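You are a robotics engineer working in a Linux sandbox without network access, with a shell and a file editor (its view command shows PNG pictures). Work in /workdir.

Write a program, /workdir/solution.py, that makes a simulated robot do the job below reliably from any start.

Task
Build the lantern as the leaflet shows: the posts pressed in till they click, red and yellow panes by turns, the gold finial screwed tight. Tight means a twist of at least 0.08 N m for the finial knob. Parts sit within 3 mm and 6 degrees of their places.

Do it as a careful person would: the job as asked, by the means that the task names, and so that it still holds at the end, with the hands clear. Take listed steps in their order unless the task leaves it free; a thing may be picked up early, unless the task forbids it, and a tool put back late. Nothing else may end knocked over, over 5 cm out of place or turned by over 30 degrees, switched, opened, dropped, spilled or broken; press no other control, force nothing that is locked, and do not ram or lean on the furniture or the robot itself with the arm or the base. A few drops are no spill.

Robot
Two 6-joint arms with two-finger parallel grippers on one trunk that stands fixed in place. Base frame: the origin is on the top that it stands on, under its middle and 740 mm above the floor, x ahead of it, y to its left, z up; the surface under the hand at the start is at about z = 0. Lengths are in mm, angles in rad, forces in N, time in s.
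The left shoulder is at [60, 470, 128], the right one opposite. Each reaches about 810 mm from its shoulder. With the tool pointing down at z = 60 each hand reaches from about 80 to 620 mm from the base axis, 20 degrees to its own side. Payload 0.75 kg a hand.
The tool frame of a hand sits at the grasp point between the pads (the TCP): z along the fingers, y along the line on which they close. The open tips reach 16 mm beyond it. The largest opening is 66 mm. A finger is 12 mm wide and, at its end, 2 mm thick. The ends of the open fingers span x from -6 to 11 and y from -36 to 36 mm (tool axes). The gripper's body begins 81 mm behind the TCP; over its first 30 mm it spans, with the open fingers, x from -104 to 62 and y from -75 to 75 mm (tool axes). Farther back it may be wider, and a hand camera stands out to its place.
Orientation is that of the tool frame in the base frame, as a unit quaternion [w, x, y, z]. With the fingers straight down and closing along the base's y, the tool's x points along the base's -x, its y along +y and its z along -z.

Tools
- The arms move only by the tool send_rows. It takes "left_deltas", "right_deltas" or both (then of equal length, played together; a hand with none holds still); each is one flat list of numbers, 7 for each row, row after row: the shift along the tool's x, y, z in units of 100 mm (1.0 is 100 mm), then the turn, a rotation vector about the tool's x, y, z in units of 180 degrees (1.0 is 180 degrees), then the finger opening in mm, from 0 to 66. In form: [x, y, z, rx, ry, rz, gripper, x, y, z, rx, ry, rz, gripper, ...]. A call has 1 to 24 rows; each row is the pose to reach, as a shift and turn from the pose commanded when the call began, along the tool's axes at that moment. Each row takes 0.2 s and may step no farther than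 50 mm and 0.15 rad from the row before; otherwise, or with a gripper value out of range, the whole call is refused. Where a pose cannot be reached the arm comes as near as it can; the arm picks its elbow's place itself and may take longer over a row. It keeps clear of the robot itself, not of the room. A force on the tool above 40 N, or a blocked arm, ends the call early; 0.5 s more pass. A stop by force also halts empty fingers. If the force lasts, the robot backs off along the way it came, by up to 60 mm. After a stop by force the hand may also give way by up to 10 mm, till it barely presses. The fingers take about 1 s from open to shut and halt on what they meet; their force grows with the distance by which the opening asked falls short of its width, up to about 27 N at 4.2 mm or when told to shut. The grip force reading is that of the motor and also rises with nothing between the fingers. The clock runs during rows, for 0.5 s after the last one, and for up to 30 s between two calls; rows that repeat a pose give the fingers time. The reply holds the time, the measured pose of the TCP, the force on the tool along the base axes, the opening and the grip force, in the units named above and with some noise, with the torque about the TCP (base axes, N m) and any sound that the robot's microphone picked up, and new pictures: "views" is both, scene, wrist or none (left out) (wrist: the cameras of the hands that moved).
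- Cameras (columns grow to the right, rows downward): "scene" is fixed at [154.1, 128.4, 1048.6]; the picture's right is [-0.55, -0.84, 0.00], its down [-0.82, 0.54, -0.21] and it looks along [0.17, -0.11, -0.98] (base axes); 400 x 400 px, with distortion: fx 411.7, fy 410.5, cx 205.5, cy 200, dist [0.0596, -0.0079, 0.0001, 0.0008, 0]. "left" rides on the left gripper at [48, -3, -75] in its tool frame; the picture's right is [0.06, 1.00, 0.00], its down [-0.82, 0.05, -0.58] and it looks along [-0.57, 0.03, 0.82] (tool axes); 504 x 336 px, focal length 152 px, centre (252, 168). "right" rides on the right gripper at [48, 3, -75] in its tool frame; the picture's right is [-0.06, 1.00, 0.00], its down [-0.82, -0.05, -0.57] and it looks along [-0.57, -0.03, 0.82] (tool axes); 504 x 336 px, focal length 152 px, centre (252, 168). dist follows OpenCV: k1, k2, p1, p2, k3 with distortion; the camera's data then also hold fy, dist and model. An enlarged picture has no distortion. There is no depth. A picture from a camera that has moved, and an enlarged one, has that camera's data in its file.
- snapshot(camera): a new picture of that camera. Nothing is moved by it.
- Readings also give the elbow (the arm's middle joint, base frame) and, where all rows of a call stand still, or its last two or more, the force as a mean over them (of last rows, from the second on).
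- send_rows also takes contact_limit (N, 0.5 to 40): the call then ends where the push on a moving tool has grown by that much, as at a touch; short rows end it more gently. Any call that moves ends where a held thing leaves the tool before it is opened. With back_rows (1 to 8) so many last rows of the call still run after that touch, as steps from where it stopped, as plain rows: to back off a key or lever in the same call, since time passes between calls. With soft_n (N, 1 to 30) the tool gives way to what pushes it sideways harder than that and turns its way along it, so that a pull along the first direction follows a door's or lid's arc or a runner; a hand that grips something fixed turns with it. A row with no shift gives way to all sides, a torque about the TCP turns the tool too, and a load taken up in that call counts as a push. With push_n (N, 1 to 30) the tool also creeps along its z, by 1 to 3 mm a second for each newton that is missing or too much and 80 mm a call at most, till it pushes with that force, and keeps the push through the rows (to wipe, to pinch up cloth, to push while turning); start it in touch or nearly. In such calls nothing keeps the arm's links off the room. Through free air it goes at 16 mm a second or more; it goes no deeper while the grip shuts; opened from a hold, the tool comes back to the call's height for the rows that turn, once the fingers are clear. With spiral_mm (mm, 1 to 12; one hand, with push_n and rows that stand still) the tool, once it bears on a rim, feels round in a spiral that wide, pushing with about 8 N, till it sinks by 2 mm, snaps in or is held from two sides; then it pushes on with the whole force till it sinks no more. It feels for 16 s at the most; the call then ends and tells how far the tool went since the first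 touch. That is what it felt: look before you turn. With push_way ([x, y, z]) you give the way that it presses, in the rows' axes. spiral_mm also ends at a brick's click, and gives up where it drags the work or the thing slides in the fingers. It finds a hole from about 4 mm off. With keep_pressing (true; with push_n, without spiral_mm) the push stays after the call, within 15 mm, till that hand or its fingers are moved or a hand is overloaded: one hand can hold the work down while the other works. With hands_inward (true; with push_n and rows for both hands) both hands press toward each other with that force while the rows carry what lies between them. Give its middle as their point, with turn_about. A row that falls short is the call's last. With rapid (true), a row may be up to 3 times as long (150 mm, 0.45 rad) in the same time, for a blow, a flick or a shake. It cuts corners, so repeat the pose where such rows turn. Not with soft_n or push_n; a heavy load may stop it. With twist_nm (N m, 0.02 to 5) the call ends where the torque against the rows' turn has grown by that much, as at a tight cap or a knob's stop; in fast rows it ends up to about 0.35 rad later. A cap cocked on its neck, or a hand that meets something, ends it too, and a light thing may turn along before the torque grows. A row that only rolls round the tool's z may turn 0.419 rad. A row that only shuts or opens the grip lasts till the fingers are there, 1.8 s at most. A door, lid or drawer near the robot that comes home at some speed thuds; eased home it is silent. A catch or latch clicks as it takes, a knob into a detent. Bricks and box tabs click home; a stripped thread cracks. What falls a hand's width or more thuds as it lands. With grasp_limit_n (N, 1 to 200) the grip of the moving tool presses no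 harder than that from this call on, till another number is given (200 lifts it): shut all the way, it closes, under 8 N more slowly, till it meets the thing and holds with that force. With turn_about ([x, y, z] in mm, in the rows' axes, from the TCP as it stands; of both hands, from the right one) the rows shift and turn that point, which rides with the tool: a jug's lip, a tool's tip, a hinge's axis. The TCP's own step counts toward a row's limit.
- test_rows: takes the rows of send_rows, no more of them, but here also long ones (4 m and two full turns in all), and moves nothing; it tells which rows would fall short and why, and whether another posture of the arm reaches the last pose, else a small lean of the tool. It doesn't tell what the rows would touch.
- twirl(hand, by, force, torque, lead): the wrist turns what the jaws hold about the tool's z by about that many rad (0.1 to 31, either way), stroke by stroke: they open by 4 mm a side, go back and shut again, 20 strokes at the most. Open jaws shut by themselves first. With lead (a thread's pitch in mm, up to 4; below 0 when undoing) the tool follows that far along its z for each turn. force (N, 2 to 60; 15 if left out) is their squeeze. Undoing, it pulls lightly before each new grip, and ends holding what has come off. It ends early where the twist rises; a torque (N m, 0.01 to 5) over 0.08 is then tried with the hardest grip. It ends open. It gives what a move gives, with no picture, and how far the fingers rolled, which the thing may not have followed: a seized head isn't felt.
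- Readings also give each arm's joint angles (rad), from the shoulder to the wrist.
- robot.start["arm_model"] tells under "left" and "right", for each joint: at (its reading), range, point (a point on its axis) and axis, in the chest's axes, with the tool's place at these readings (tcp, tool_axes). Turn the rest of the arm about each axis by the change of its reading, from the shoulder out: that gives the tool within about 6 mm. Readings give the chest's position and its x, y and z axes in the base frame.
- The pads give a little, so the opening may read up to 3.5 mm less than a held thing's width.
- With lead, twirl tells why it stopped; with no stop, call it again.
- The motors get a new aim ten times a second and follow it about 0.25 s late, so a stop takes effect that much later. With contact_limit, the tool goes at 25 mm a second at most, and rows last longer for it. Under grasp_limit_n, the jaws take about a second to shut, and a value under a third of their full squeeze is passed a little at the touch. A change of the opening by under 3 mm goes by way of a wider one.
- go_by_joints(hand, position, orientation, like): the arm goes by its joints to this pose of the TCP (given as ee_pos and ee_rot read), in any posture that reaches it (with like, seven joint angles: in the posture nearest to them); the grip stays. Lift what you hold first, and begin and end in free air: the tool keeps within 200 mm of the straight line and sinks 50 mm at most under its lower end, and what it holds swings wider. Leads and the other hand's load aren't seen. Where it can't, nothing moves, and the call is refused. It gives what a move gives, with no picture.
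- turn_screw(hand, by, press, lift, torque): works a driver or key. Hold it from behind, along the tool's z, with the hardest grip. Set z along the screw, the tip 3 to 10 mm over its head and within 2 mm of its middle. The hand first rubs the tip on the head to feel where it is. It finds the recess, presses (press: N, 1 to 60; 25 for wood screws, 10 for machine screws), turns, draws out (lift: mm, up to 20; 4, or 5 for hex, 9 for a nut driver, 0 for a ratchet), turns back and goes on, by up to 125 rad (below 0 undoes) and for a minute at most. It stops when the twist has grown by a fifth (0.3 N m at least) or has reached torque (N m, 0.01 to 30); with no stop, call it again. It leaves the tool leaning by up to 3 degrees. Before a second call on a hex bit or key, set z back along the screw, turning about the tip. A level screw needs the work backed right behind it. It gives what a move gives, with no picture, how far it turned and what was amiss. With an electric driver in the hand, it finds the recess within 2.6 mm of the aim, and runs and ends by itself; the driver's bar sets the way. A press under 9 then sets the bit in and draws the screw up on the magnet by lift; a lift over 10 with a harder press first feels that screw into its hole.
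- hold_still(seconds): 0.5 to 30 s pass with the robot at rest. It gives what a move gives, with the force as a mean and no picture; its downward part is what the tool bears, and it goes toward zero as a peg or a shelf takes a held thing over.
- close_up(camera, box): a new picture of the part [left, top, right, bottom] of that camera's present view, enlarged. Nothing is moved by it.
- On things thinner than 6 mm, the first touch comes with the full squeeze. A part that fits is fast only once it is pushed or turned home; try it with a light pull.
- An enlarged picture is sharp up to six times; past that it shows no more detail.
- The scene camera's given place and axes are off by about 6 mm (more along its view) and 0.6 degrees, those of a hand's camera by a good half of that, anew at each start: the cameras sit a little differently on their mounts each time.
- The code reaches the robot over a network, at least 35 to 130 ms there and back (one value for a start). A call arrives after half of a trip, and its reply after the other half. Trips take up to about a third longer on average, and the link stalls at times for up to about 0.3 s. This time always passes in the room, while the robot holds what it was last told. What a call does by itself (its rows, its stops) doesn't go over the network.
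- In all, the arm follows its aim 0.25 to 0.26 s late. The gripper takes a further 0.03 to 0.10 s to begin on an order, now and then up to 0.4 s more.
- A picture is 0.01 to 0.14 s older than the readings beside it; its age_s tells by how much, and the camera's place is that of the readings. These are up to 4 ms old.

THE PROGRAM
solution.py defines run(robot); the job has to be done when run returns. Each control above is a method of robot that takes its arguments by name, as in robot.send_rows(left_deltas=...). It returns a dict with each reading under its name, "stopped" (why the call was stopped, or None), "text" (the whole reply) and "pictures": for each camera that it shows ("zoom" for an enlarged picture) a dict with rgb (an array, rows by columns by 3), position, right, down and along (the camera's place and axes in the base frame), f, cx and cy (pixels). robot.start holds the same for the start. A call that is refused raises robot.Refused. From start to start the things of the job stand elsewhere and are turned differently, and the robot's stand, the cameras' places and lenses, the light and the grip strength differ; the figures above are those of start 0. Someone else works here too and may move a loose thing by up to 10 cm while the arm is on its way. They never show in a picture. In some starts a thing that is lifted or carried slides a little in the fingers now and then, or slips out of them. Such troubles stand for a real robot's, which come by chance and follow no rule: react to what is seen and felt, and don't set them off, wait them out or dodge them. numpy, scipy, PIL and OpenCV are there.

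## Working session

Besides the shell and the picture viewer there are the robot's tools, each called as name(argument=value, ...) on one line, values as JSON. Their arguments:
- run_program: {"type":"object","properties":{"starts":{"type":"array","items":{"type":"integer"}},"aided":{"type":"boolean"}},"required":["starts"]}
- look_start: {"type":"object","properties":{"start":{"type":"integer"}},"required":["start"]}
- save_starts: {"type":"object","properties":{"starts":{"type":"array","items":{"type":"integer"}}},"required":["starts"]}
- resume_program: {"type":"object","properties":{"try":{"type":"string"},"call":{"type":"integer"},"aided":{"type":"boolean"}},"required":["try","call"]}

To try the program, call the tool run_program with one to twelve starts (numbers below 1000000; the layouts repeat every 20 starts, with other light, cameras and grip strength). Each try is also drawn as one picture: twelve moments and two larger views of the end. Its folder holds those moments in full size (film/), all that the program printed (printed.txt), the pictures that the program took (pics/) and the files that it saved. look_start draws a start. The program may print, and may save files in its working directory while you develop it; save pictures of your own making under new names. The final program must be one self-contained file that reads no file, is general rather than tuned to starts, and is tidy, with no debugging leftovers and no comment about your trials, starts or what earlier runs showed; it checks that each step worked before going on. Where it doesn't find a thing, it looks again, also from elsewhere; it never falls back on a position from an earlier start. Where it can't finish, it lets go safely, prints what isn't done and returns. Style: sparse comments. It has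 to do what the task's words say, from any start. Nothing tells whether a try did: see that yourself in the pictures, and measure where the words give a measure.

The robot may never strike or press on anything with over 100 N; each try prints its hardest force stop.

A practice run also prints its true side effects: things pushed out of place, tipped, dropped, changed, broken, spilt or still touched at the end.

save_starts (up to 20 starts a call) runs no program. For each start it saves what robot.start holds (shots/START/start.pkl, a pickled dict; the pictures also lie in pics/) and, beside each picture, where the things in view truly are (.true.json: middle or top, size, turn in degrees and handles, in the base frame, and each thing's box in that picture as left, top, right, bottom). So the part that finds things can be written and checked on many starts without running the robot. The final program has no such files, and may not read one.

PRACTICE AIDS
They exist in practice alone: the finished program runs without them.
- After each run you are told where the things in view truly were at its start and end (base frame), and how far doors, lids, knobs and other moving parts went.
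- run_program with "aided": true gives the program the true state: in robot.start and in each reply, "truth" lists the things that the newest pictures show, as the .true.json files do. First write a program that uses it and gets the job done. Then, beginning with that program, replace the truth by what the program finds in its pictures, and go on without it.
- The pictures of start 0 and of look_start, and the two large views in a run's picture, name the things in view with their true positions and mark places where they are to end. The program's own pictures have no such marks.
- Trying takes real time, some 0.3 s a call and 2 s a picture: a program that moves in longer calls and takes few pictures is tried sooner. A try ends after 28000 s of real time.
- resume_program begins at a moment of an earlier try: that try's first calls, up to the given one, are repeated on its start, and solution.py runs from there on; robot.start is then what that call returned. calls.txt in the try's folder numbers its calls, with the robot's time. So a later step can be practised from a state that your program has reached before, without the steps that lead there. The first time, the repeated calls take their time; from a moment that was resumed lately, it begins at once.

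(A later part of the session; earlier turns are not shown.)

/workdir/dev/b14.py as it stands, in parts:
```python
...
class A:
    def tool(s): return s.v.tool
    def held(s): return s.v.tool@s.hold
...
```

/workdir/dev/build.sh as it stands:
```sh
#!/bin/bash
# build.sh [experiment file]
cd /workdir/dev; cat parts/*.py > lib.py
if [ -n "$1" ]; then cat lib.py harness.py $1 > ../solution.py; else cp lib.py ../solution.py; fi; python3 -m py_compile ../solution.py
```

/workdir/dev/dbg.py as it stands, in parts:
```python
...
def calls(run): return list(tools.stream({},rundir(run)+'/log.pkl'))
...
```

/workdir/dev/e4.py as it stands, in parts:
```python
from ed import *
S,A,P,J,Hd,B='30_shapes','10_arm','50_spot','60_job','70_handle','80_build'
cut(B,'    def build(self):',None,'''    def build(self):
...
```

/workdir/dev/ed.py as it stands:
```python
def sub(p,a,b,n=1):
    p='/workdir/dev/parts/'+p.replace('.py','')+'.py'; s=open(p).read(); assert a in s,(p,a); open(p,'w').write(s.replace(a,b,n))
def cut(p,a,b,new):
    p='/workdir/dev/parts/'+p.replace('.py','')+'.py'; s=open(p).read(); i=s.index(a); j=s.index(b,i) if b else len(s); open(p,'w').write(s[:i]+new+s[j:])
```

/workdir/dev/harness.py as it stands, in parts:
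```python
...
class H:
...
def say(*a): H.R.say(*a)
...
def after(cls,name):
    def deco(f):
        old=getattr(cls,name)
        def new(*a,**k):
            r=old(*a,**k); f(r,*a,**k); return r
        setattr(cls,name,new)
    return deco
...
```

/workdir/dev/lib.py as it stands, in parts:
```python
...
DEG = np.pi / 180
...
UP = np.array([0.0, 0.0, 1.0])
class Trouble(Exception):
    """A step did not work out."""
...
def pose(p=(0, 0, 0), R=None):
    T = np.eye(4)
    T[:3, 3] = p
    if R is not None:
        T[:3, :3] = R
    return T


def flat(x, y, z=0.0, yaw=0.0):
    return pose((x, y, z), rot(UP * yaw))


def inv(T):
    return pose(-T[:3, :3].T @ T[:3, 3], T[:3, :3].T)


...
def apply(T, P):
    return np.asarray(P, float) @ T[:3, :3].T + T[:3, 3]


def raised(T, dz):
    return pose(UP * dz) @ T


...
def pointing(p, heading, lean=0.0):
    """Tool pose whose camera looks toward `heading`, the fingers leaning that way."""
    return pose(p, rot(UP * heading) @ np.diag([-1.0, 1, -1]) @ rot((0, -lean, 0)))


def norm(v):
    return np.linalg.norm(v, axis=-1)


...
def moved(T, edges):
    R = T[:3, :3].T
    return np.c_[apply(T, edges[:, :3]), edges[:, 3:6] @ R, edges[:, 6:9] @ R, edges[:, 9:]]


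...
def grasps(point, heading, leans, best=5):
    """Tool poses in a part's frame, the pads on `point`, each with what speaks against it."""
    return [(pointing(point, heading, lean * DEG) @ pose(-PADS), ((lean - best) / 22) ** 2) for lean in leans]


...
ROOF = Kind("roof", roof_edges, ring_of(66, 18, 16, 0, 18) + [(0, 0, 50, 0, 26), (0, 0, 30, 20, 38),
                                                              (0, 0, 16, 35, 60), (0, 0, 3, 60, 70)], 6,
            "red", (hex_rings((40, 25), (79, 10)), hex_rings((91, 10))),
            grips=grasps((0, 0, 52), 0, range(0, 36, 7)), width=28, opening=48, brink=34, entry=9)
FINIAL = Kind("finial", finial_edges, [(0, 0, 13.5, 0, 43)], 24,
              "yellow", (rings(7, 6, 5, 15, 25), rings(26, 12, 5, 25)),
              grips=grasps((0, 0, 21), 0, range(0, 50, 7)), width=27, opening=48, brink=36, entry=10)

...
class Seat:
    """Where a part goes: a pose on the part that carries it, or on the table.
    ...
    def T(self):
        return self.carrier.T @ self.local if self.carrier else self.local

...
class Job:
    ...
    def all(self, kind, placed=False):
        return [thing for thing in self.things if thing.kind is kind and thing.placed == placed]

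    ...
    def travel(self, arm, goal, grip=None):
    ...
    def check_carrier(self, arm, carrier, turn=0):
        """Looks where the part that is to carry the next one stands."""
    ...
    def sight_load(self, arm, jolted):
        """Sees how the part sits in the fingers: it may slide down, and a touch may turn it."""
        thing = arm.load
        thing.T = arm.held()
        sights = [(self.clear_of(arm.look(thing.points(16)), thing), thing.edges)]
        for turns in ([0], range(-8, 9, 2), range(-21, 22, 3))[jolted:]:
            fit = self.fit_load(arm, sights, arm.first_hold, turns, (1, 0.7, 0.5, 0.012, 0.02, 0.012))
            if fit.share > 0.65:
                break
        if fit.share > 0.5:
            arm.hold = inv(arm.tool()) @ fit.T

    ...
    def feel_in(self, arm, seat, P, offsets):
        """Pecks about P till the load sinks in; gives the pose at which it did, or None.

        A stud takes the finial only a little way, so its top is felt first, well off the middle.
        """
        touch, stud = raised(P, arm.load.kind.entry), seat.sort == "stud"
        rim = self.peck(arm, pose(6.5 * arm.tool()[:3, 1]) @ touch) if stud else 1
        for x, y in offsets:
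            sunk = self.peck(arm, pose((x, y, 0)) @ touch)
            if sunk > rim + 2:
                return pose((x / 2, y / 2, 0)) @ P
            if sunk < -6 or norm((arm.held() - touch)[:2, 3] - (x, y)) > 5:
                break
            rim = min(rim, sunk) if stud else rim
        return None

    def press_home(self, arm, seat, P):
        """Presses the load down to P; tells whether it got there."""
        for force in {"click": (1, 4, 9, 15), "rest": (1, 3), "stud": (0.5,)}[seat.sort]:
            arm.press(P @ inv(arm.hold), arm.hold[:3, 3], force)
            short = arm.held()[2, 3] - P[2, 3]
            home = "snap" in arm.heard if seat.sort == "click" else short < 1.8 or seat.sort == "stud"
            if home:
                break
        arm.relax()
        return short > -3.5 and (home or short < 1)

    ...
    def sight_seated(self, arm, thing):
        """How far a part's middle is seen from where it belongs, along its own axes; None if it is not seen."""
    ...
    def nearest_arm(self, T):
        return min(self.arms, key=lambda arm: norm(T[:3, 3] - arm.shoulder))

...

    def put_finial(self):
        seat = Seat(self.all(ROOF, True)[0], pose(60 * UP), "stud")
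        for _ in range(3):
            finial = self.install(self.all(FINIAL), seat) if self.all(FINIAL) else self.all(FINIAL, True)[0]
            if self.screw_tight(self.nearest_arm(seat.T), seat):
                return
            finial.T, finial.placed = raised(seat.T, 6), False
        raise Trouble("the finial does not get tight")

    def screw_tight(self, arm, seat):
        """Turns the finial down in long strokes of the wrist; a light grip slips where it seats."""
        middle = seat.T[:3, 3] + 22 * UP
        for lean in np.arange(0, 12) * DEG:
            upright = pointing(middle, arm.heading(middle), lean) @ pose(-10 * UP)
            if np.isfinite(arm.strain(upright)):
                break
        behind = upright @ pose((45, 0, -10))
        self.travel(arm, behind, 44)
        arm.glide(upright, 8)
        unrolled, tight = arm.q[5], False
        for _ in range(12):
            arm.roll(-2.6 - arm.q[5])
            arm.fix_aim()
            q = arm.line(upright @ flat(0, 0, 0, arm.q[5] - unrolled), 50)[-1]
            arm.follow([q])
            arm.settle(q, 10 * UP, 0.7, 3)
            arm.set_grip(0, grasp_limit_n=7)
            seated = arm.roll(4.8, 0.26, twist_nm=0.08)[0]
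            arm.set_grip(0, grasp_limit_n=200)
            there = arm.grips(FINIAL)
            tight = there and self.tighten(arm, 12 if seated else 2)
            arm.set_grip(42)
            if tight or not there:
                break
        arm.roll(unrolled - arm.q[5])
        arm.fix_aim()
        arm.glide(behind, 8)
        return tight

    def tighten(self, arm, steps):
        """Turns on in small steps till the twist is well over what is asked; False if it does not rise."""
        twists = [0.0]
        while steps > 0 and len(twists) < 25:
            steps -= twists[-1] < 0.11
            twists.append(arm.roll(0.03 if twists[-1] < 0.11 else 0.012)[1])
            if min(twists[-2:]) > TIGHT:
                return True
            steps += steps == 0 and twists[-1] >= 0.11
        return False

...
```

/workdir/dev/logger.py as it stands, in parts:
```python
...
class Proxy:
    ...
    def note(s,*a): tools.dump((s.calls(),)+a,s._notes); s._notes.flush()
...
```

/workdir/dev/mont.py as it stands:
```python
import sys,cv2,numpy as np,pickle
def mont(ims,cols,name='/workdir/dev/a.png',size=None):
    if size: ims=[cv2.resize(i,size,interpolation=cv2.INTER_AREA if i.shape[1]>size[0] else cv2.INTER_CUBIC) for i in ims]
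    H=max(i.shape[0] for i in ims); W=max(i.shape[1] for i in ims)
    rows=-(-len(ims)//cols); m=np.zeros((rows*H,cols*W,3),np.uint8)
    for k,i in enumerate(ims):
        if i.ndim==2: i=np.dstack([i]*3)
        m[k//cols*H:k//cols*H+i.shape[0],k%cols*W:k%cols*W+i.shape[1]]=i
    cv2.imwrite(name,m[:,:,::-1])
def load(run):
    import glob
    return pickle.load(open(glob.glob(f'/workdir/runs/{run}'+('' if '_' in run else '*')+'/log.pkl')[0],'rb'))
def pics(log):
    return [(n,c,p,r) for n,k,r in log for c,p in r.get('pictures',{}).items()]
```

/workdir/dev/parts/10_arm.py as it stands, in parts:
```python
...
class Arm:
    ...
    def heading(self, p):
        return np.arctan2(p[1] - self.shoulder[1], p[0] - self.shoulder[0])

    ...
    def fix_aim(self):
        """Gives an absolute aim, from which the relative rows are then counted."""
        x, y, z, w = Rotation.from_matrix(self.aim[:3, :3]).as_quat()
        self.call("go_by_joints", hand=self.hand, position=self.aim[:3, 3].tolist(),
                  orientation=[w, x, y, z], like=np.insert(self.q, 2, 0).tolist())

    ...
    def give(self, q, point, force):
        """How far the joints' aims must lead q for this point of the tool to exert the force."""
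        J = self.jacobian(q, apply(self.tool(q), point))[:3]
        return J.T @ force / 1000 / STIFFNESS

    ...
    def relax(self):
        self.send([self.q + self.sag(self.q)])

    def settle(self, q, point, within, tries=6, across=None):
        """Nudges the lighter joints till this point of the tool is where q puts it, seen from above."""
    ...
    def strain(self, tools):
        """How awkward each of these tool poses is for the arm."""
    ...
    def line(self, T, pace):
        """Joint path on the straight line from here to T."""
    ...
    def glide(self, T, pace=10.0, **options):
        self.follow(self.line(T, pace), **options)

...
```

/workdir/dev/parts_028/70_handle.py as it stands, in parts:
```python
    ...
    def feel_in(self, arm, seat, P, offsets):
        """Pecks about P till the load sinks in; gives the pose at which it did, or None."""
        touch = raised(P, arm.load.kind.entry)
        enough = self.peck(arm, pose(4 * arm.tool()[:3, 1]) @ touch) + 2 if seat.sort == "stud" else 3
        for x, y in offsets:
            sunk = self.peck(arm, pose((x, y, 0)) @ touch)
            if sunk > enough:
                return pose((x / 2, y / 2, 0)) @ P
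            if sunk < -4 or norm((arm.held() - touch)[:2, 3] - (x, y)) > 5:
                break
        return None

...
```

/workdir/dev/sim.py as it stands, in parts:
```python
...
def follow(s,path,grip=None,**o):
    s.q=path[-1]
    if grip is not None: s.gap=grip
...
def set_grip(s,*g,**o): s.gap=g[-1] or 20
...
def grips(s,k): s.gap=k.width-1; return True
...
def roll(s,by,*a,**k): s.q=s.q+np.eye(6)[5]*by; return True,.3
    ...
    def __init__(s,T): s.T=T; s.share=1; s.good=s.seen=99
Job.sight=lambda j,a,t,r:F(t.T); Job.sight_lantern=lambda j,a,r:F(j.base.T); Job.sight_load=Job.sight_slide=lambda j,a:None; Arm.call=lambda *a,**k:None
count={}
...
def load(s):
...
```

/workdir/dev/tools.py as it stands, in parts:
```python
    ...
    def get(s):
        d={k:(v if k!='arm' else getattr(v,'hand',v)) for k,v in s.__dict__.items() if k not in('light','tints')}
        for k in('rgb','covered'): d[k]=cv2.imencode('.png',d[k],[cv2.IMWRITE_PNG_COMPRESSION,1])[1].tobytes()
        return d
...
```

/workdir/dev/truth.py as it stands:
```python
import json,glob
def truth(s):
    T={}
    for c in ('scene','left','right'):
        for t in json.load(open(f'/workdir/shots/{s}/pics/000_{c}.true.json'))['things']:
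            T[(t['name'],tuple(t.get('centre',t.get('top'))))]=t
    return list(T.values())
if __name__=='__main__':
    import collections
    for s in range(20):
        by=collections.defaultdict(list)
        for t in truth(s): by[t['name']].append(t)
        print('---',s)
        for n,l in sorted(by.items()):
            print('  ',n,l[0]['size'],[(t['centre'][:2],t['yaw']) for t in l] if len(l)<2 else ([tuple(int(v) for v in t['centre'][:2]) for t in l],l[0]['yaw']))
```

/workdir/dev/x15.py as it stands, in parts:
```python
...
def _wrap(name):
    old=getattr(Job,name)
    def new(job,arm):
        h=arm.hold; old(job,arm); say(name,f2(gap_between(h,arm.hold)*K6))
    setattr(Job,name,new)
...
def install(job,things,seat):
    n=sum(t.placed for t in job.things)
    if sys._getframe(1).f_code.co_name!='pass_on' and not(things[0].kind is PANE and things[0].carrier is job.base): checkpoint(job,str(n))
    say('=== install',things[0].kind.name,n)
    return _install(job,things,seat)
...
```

View /workdir/dev/a.png

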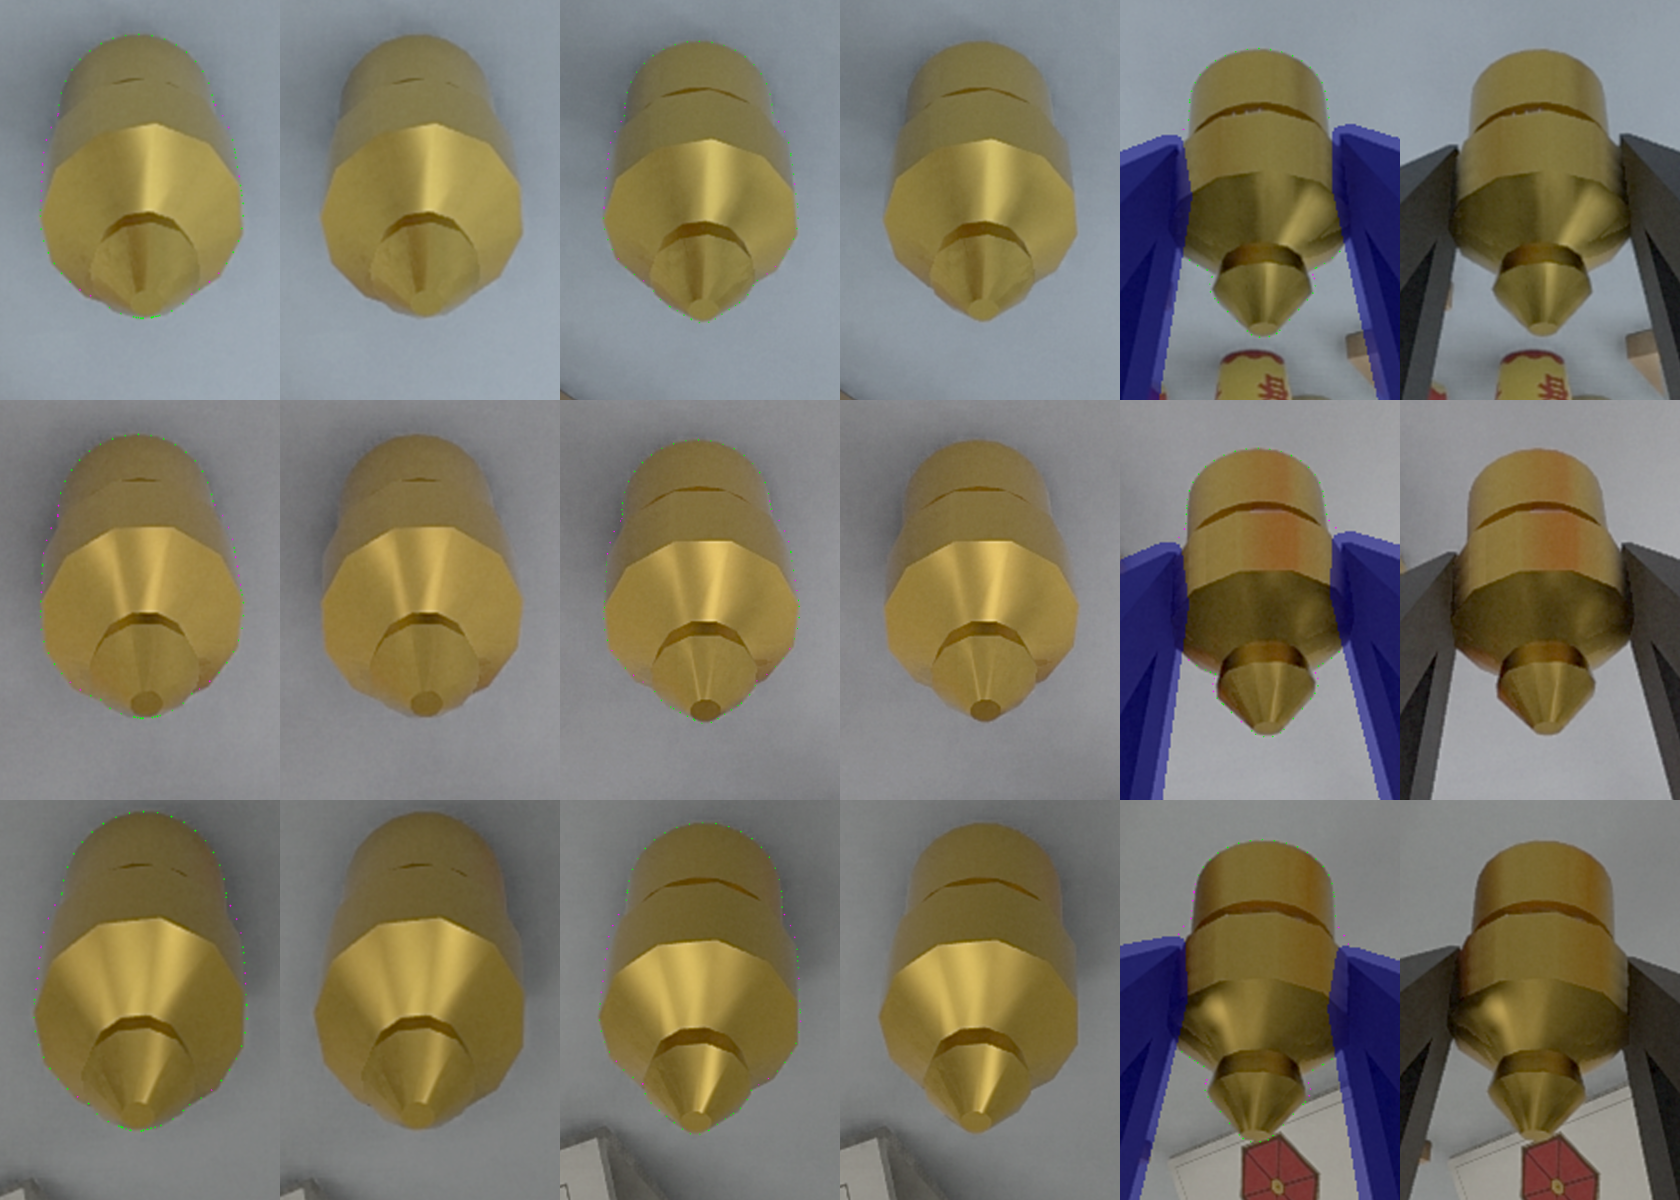

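```bash
cd /workdir/dev; python3 - <<'E'
from ed import *
sub('70_handle',"""(1, 0.7, 0.5, 0.012, 0.02, 0.012))
            if fit.share > 0.65:""","""(1.2, 0.7, 0.8, 0.012, 0.03, 0.012))
            if fit.share > 0.6:""")
sub('70_handle',"if sunk < -6 or","if sunk < -4 or")
sub('70_handle',"""            if home:
                break
        arm.relax()
        return short > -3.5 and""","""            if home or short < -3:
                break
        arm.relax()
        return short > -3.5 and""")
sub('30_shapes',"grips=grasps((0, 0, 21), 0, range(0, 50, 7)), width=27, opening=48, brink=36","grips=grasps((0, 0, 18), 0, range(0, 50, 7)), width=27, opening=48, brink=39")
cut('80_build',"    def put_finial","    def tighten",'''    def put_finial(self):
        seat = Seat(self.all(ROOF, True)[0], pose(60 * UP), "stud")
        arm = self.nearest_arm(seat.T)
        for _ in range(3):
            finial = self.install(self.all(FINIAL), seat) if self.all(FINIAL) else self.all(FINIAL, True)[0]
            if self.screw_tight(arm, seat):
                return
            self.check_carrier(arm, seat.carrier)
            off = self.sight_seated(arm, finial)
            if off is None or off[2] > 4:
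                finial.T, finial.placed = raised(seat.T, 7), False
        raise Trouble("the finial does not get tight")

    def screw_tight(self, arm, seat):
        """Turns the finial down in long strokes of the wrist, and then tightens it."""
        middle = seat.T[:3, 3] + 22 * UP
        for lean in np.arange(0, 12) * DEG:
            upright = pointing(middle, arm.heading(middle), lean) @ pose(-10 * UP)
            if np.isfinite(arm.strain(upright)):
                break
        behind = upright @ pose((45, 0, -10))
        self.travel(arm, behind, 44)
        arm.glide(upright, 8)
        unrolled, down, tight = arm.q[5], False, False
        for _ in range(16):
            arm.roll(-2.6 - arm.q[5])
            arm.fix_aim()
            q = arm.line(upright @ flat(0, 0, 0, arm.q[5] - unrolled), 50)[-1]
            arm.follow([q])
            arm.settle(q, 10 * UP, 0.7, 3)
            arm.set_grip(0, grasp_limit_n=7)
            there, steps = arm.grips(FINIAL), 12 if down else 2
            down = there and not down and self.run_down(arm)
            if there and not down:
                arm.set_grip(0, grasp_limit_n=200)
                tight = self.tighten(arm, steps)
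            arm.set_grip(42, grasp_limit_n=200)
            if tight or not there:
                break
        arm.roll(unrolled - arm.q[5])
        arm.fix_aim()
        arm.glide(behind, 8)
        return tight

    def run_down(self, arm):
        """A stroke with a light grip. True if the finial holds against it: the twist rises or the fingers stray."""
        start = arm.tool()
        return any(arm.roll(1.6, 0.26, twist_nm=0.08)[0] or norm((arm.tool() - start)[:2, 3]) > 3
                   for _ in range(3))

''')
E
./build.sh x15.py; python3 b14.py 0 finial post > o0.txt & python3 b14.py 1 finial pane > o1.txt; wait; cat o0.txt o1.txt; sed -i 's/def new(job,arm):/def new(job,arm,*a):/; s/h=arm.hold; old(job,arm);/h=arm.hold; old(job,arm,*a);/' x15.py; sed -i 's/Job.sight_load=Job.sight_slide=lambda j,a:None/Job.sight_load=Job.sight_slide=lambda j,a,*b:None/' sim.py
cat >> x15.py <<'E'
@after(Job,'fit_load')
def _(fit,job,arm,sights,hold,turns,give):
    v,shape=sights[0]; name=('slide ' if give[0]<.5 else 'sight_load ')+arm.load.kind.name
    H.R.note('fit',name,v,moved(fit.T,shape(apply(inv(fit.T),v.T[:3,3]))),arm.held(),fit.T,fit.share,fit.seen)
    say('  fit',name,len(turns),'share %.2f good %d'%(fit.share,fit.good))
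E
./build.sh x15.py
```

```text
20 135 sight_load post new [ 0.3 -0.3  0.1] 0.59 old [ 0.5 -0.2 -0. ] 0.63 5.6s
20 140 slide post new [ 0.3 -0.3  0.1] 0.56 old [ 0.5 -0.2 -0. ] 0.56 0.3s
20 213 slide post new [ 0.1 -3.6 -0.1] 0.77 old [ 0.1 -0.4 -0.1] 0.44 0.3s
20 274 sight_load post new [ 0.1 -1.2  4. ] 0.92 old [-0.  -1.4  4. ] 0.92 2.0s
20 278 slide post new [ 0.1 -1.2  4. ] 0.83 old [ 0.  -1.4  4.1] 0.83 0.3s
20 657 sight_load finial new [-0.4 -9.9 -0. ] 0.81 old [ 1.  -8.2 -2. ] 0.76 0.4s
20 661 slide finial new [-0.4 -9.9 -0. ] 0.34 old [ 1.  -8.2 -2. ] 0.42 0.4s
22 593 sight_load finial new [-0.2  0.4 -0.6] 0.73 old [ 1.1  1.1 -3.1] 0.82 0.4s
22 597 slide finial new [-0.2  0.4 -0.6] 0.62 old [ 1.   1.2 -3.1] 0.68 0.4s
24 190 sight_load post new [-0.1  0.3  2.2] 0.76 old [-0.2  0.3  2.3] 0.77 2.0s
24 194 slide post new [-0.1  0.3  2.2] 0.71 old [-0.2  0.3  2.3] 0.70 0.2s
24 650 sight_load finial new [1.2 0.8 0.8] 0.63 old [ 1.7  1.  -0.6] 0.70 0.4s
24 654 slide finial new [1.2 0.8 0.8] 0.60 old [ 1.6  1.1 -0.6] 0.72 0.4s
26 136 slide post new [ 0.  -0.8 -0.2] 0.59 old [-0.2 -0.9 -0. ] 0.60 0.2s
26 234 sight_load post new [ -0.2 -16.2   0.5] 0.77 old [ 0.6 -6.8  1.8] 0.59 0.3s
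26 238 slide post new [ -0.3 -18.    0.5] 0.73 old [  0.8 -13.7  -2.7] 0.42 0.2s
26 250 sight_load post new [-0.6 -7.3 -4.2] 0.83 old [ -1.6 -35.5  -5.2] 0.39 1.9s
26 254 slide post new [-0.6 -7.3 -4.2] 0.77 old [ -0.8 -23.5  -7.5] 0.44 0.2s
26 268 sight_load post new [-0.3 -2.8 -5.7] 0.80 old [ -1.2 -22.8  -9.5] 0.44 1.9s
26 272 slide post new [-0.3 -2.8 -5.7] 0.84 old [ -0.8 -21.3  -9.4] 0.40 0.3s
26 287 sight_load post new [-0.  -0.2 -4.1] 0.83 old [  0.7 -23.5  -7.2] 0.54 2.0s
26 291 slide post new [-0.  -0.2 -4.1] 0.91 old [  0.5 -23.9  -7.2] 0.34 0.3s
26 303 sight_load post new [ 0.  -0.1 -4.2] 0.86 old [ -0.1 -25.   -9.3] 0.40 2.0s
26 307 slide post new [ 0.  -0.1 -4.2] 0.80 old [ -1.1 -28.7 -11.5] 0.39 0.3s
30 584 sight_load finial new [-0.3  0.8 -0.3] 0.73 old [ 0.5  1.3 -1.9] 0.73 0.4s
30 588 slide finial new [-0.3  0.8 -0.3] 0.69 old [ 0.5  1.3 -1.9] 0.69 0.4s
sight_load post 41 [0.59 0.7  0.77] median dev [-0.1 -0.4 -0.1]
slide post 41 [0.56 0.65 0.77] median dev [-0.1 -0.4 -0.1]
sight_load finial 5 [0.63 0.67 0.73] median dev [-0.2  0.4  0. ]
slide finial 5 [0.34 0.44 0.6 ] median dev [-0.2  0.4  0. ]
21 344 slide pane new [ 0.2 -0.2 -0.5] 0.52 old [0.5 0.3 0. ] 0.57 0.2s
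21 395 sight_load pane new [ -0.4 -10.1  -0.6] 1.00 old [ 0.4 -9.4  0.1] 0.99 0.2s
21 399 slide pane new [ -0.4 -10.1  -0.6] 0.73 old [ 0.4 -9.4  0.1] 0.79 0.2s
21 452 sight_load pane new [-0.5 -7.7 -0.7] 1.00 old [ 0.3 -6.9  0.1] 1.00 0.2s
21 456 slide pane new [-0.5 -7.7 -0.7] 1.00 old [ 0.4 -6.9  0.1] 1.00 0.2s
21 705 sight_load finial new [ 0.6  1.7 -2.4] 0.92 old [ 0.9  1.9 -3. ] 0.95 0.4s
21 709 slide finial new [ 0.6  1.7 -2.4] 0.68 old [ 0.9  1.9 -3. ] 0.68 0.4s
23 308 sight_load pane new [-0.1  0.4  0.3] 0.99 old [ 1.2  0.8 -0.7] 0.94 0.2s
23 312 slide pane new [-0.1  0.4  0.3] 0.91 old [ 1.1  0.8 -0.7] 0.89 0.2s
23 676 sight_load finial new [-0.2  1.7 -2.5] 0.82 old [-0.1  1.8 -2.9] 0.81 0.4s
23 680 slide finial new [-0.2  1.7 -2.5] 0.63 old [-0.1  1.8 -2.9] 0.68 0.4s
25 305 sight_load pane new [-0.1 -0.3  0.3] 1.00 old [ 1.1  0.  -0.4] 1.00 0.3s
25 309 slide pane new [-0.1 -0.3  0.3] 0.94 old [ 1.1  0.  -0.4] 0.94 0.3s
25 659 sight_load finial new [ 1.   0.8 -2.2] 0.85 old [ 1.3  1.  -2.8] 0.85 0.4s
25 663 slide finial new [ 1.   0.8 -2.2] 0.60 old [ 1.3  1.  -2.8] 0.61 0.4s
27 654 sight_load finial new [ 0.2 -0.1 -0.1] 0.66 old [ 2.   1.1 -3.7] 0.73 0.4s
27 658 slide finial new [ 0.2 -0.1 -0.1] 0.61 old [ 2.   1.1 -3.7] 0.64 0.4s
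29 290 slide pane new [  0.  -10.3   0.7] 0.72 old [ 0.8  1.  -0.3] 0.53 0.2s
29 304 sight_load pane new [ -0.2 -10.6   1.3] 0.98 old [ 2.  -5.1  0.5] 0.93 1.7s
29 308 slide pane new [ -0.2 -10.6   1.3] 0.76 old [ 2.1 -5.1  0.4] 0.83 0.2s
29 319 sight_load pane new [ -0.1 -10.7   1.4] 0.99 old [ 2.2 -5.4  0.9] 0.95 1.7s
29 323 slide pane new [ -0.1 -10.7   1.4] 0.73 old [ 2.3 -5.4  0.9] 0.77 0.2s
29 340 sight_load pane new [  0.1 -10.6   2.4] 0.99 old [ 1.5 -9.5  1.5] 0.94 1.7s
29 344 slide pane new [  0.1 -10.6   2.4] 1.00 old [ 1.5 -9.5  1.5] 0.93 0.2s
29 435 slide pane new [0.9 0.8 0.3] 0.54 old [0.5 0.6 0.1] 0.60 0.2s
29 514 sight_load pane new [-0.   0.6  0.9] 1.00 old [ 0.5  0.8 -0.4] 0.94 0.2s
29 518 slide pane new [-0.   0.6  0.9] 1.00 old [ 0.5  0.8 -0.4] 0.94 0.2s
29 677 sight_load finial new [ 0.3  1.9 -2. ] 0.84 old [ 0.4  2.  -2.1] 0.87 0.3s
29 681 slide finial new [ 0.3  1.9 -2. ] 0.43 old [ 0.4  2.  -2.1] 0.44 0.4s
31 726 slide finial new [-0.5  0.2  0. ] 0.58 old [-0.7  0.1  0.5] 0.58 0.4s
sight_load pane 47 [0.94 0.96 1.  ] median dev [-0.2  0.2  0.3]
slide pane 47 [0.52 0.7  0.83] median dev [-0.2  0.2  0.3]
sight_load finial 6 [0.66 0.72 0.83] median dev [ 0.25  1.25 -2.1 ]
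slide finial 6 [0.43 0.5  0.61] median dev [ 0.25  1.25 -2.1 ]
```

```bash
cd /workdir/dev; python3 - <<'E'
from dbg import *
for s in range(20,32):
    C=calls(f'029_start{s}')
    print(s,[ (r[h+'_finger_gap']) for n,k,r in C if k.get('grasp_limit_n')==7 for h in('left','right') if h+'_deltas' in k])
E
python3 sim.py 3 14
```

```text
20 [26.0, 26.0, 26.2, 26.2, 26.0, 26.2, 26.2, 26.2]
21 [26.2, 26.2, 26.2, 26.2, 26.2, 26.2, 26.2, 26.2]
22 [26.0, 26.0, 26.3, 26.0, 26.3, 26.3, 26.0, 26.3]
23 [26.1, 26.4, 26.1, 26.1, 26.1, 26.1, 26.1, 26.1]
24 [26.0, 26.0, 26.2, 26.2, 26.4, 26.2, 26.0, 26.2]
25 [26.1, 26.1, 26.1, 26.1, 26.4, 26.1, 26.1, 26.4]
26 []
27 [26.0, 26.2, 26.2, 26.2, 26.0, 26.2, 26.2, 26.2]
28 [26.2, 26.0, 26.0, 26.2, 26.4, 26.2, 26.2, 26.4]
29 [25.9, 26.2, 26.2, 26.2, 26.4, 26.4, 25.9, 26.4]
30 [26.2, 26.2, 26.3, 26.3, 26.2, 26.3, 26.3, 26.2]
31 [26.0, 26.2, 26.0, 26.0, 24.5, 26.0, 26.0, 26.2]
3 [284. -18.] 8s L:can0 L24 L24 L12 L12 L12 L12 Rp7 Lp14 Rp14 Rp7 Rp7 Rp7 Rp14 L:fra7 R:roo14 R:fin14
14 [294. -22.] 8s R:can21 L24 L24 L12 L12 L12 L12 Rp7 Lp14 Rp14 Rp7 Rp7 Rp14 Rp14 L:fra7 R:roo14 R:fin14
```

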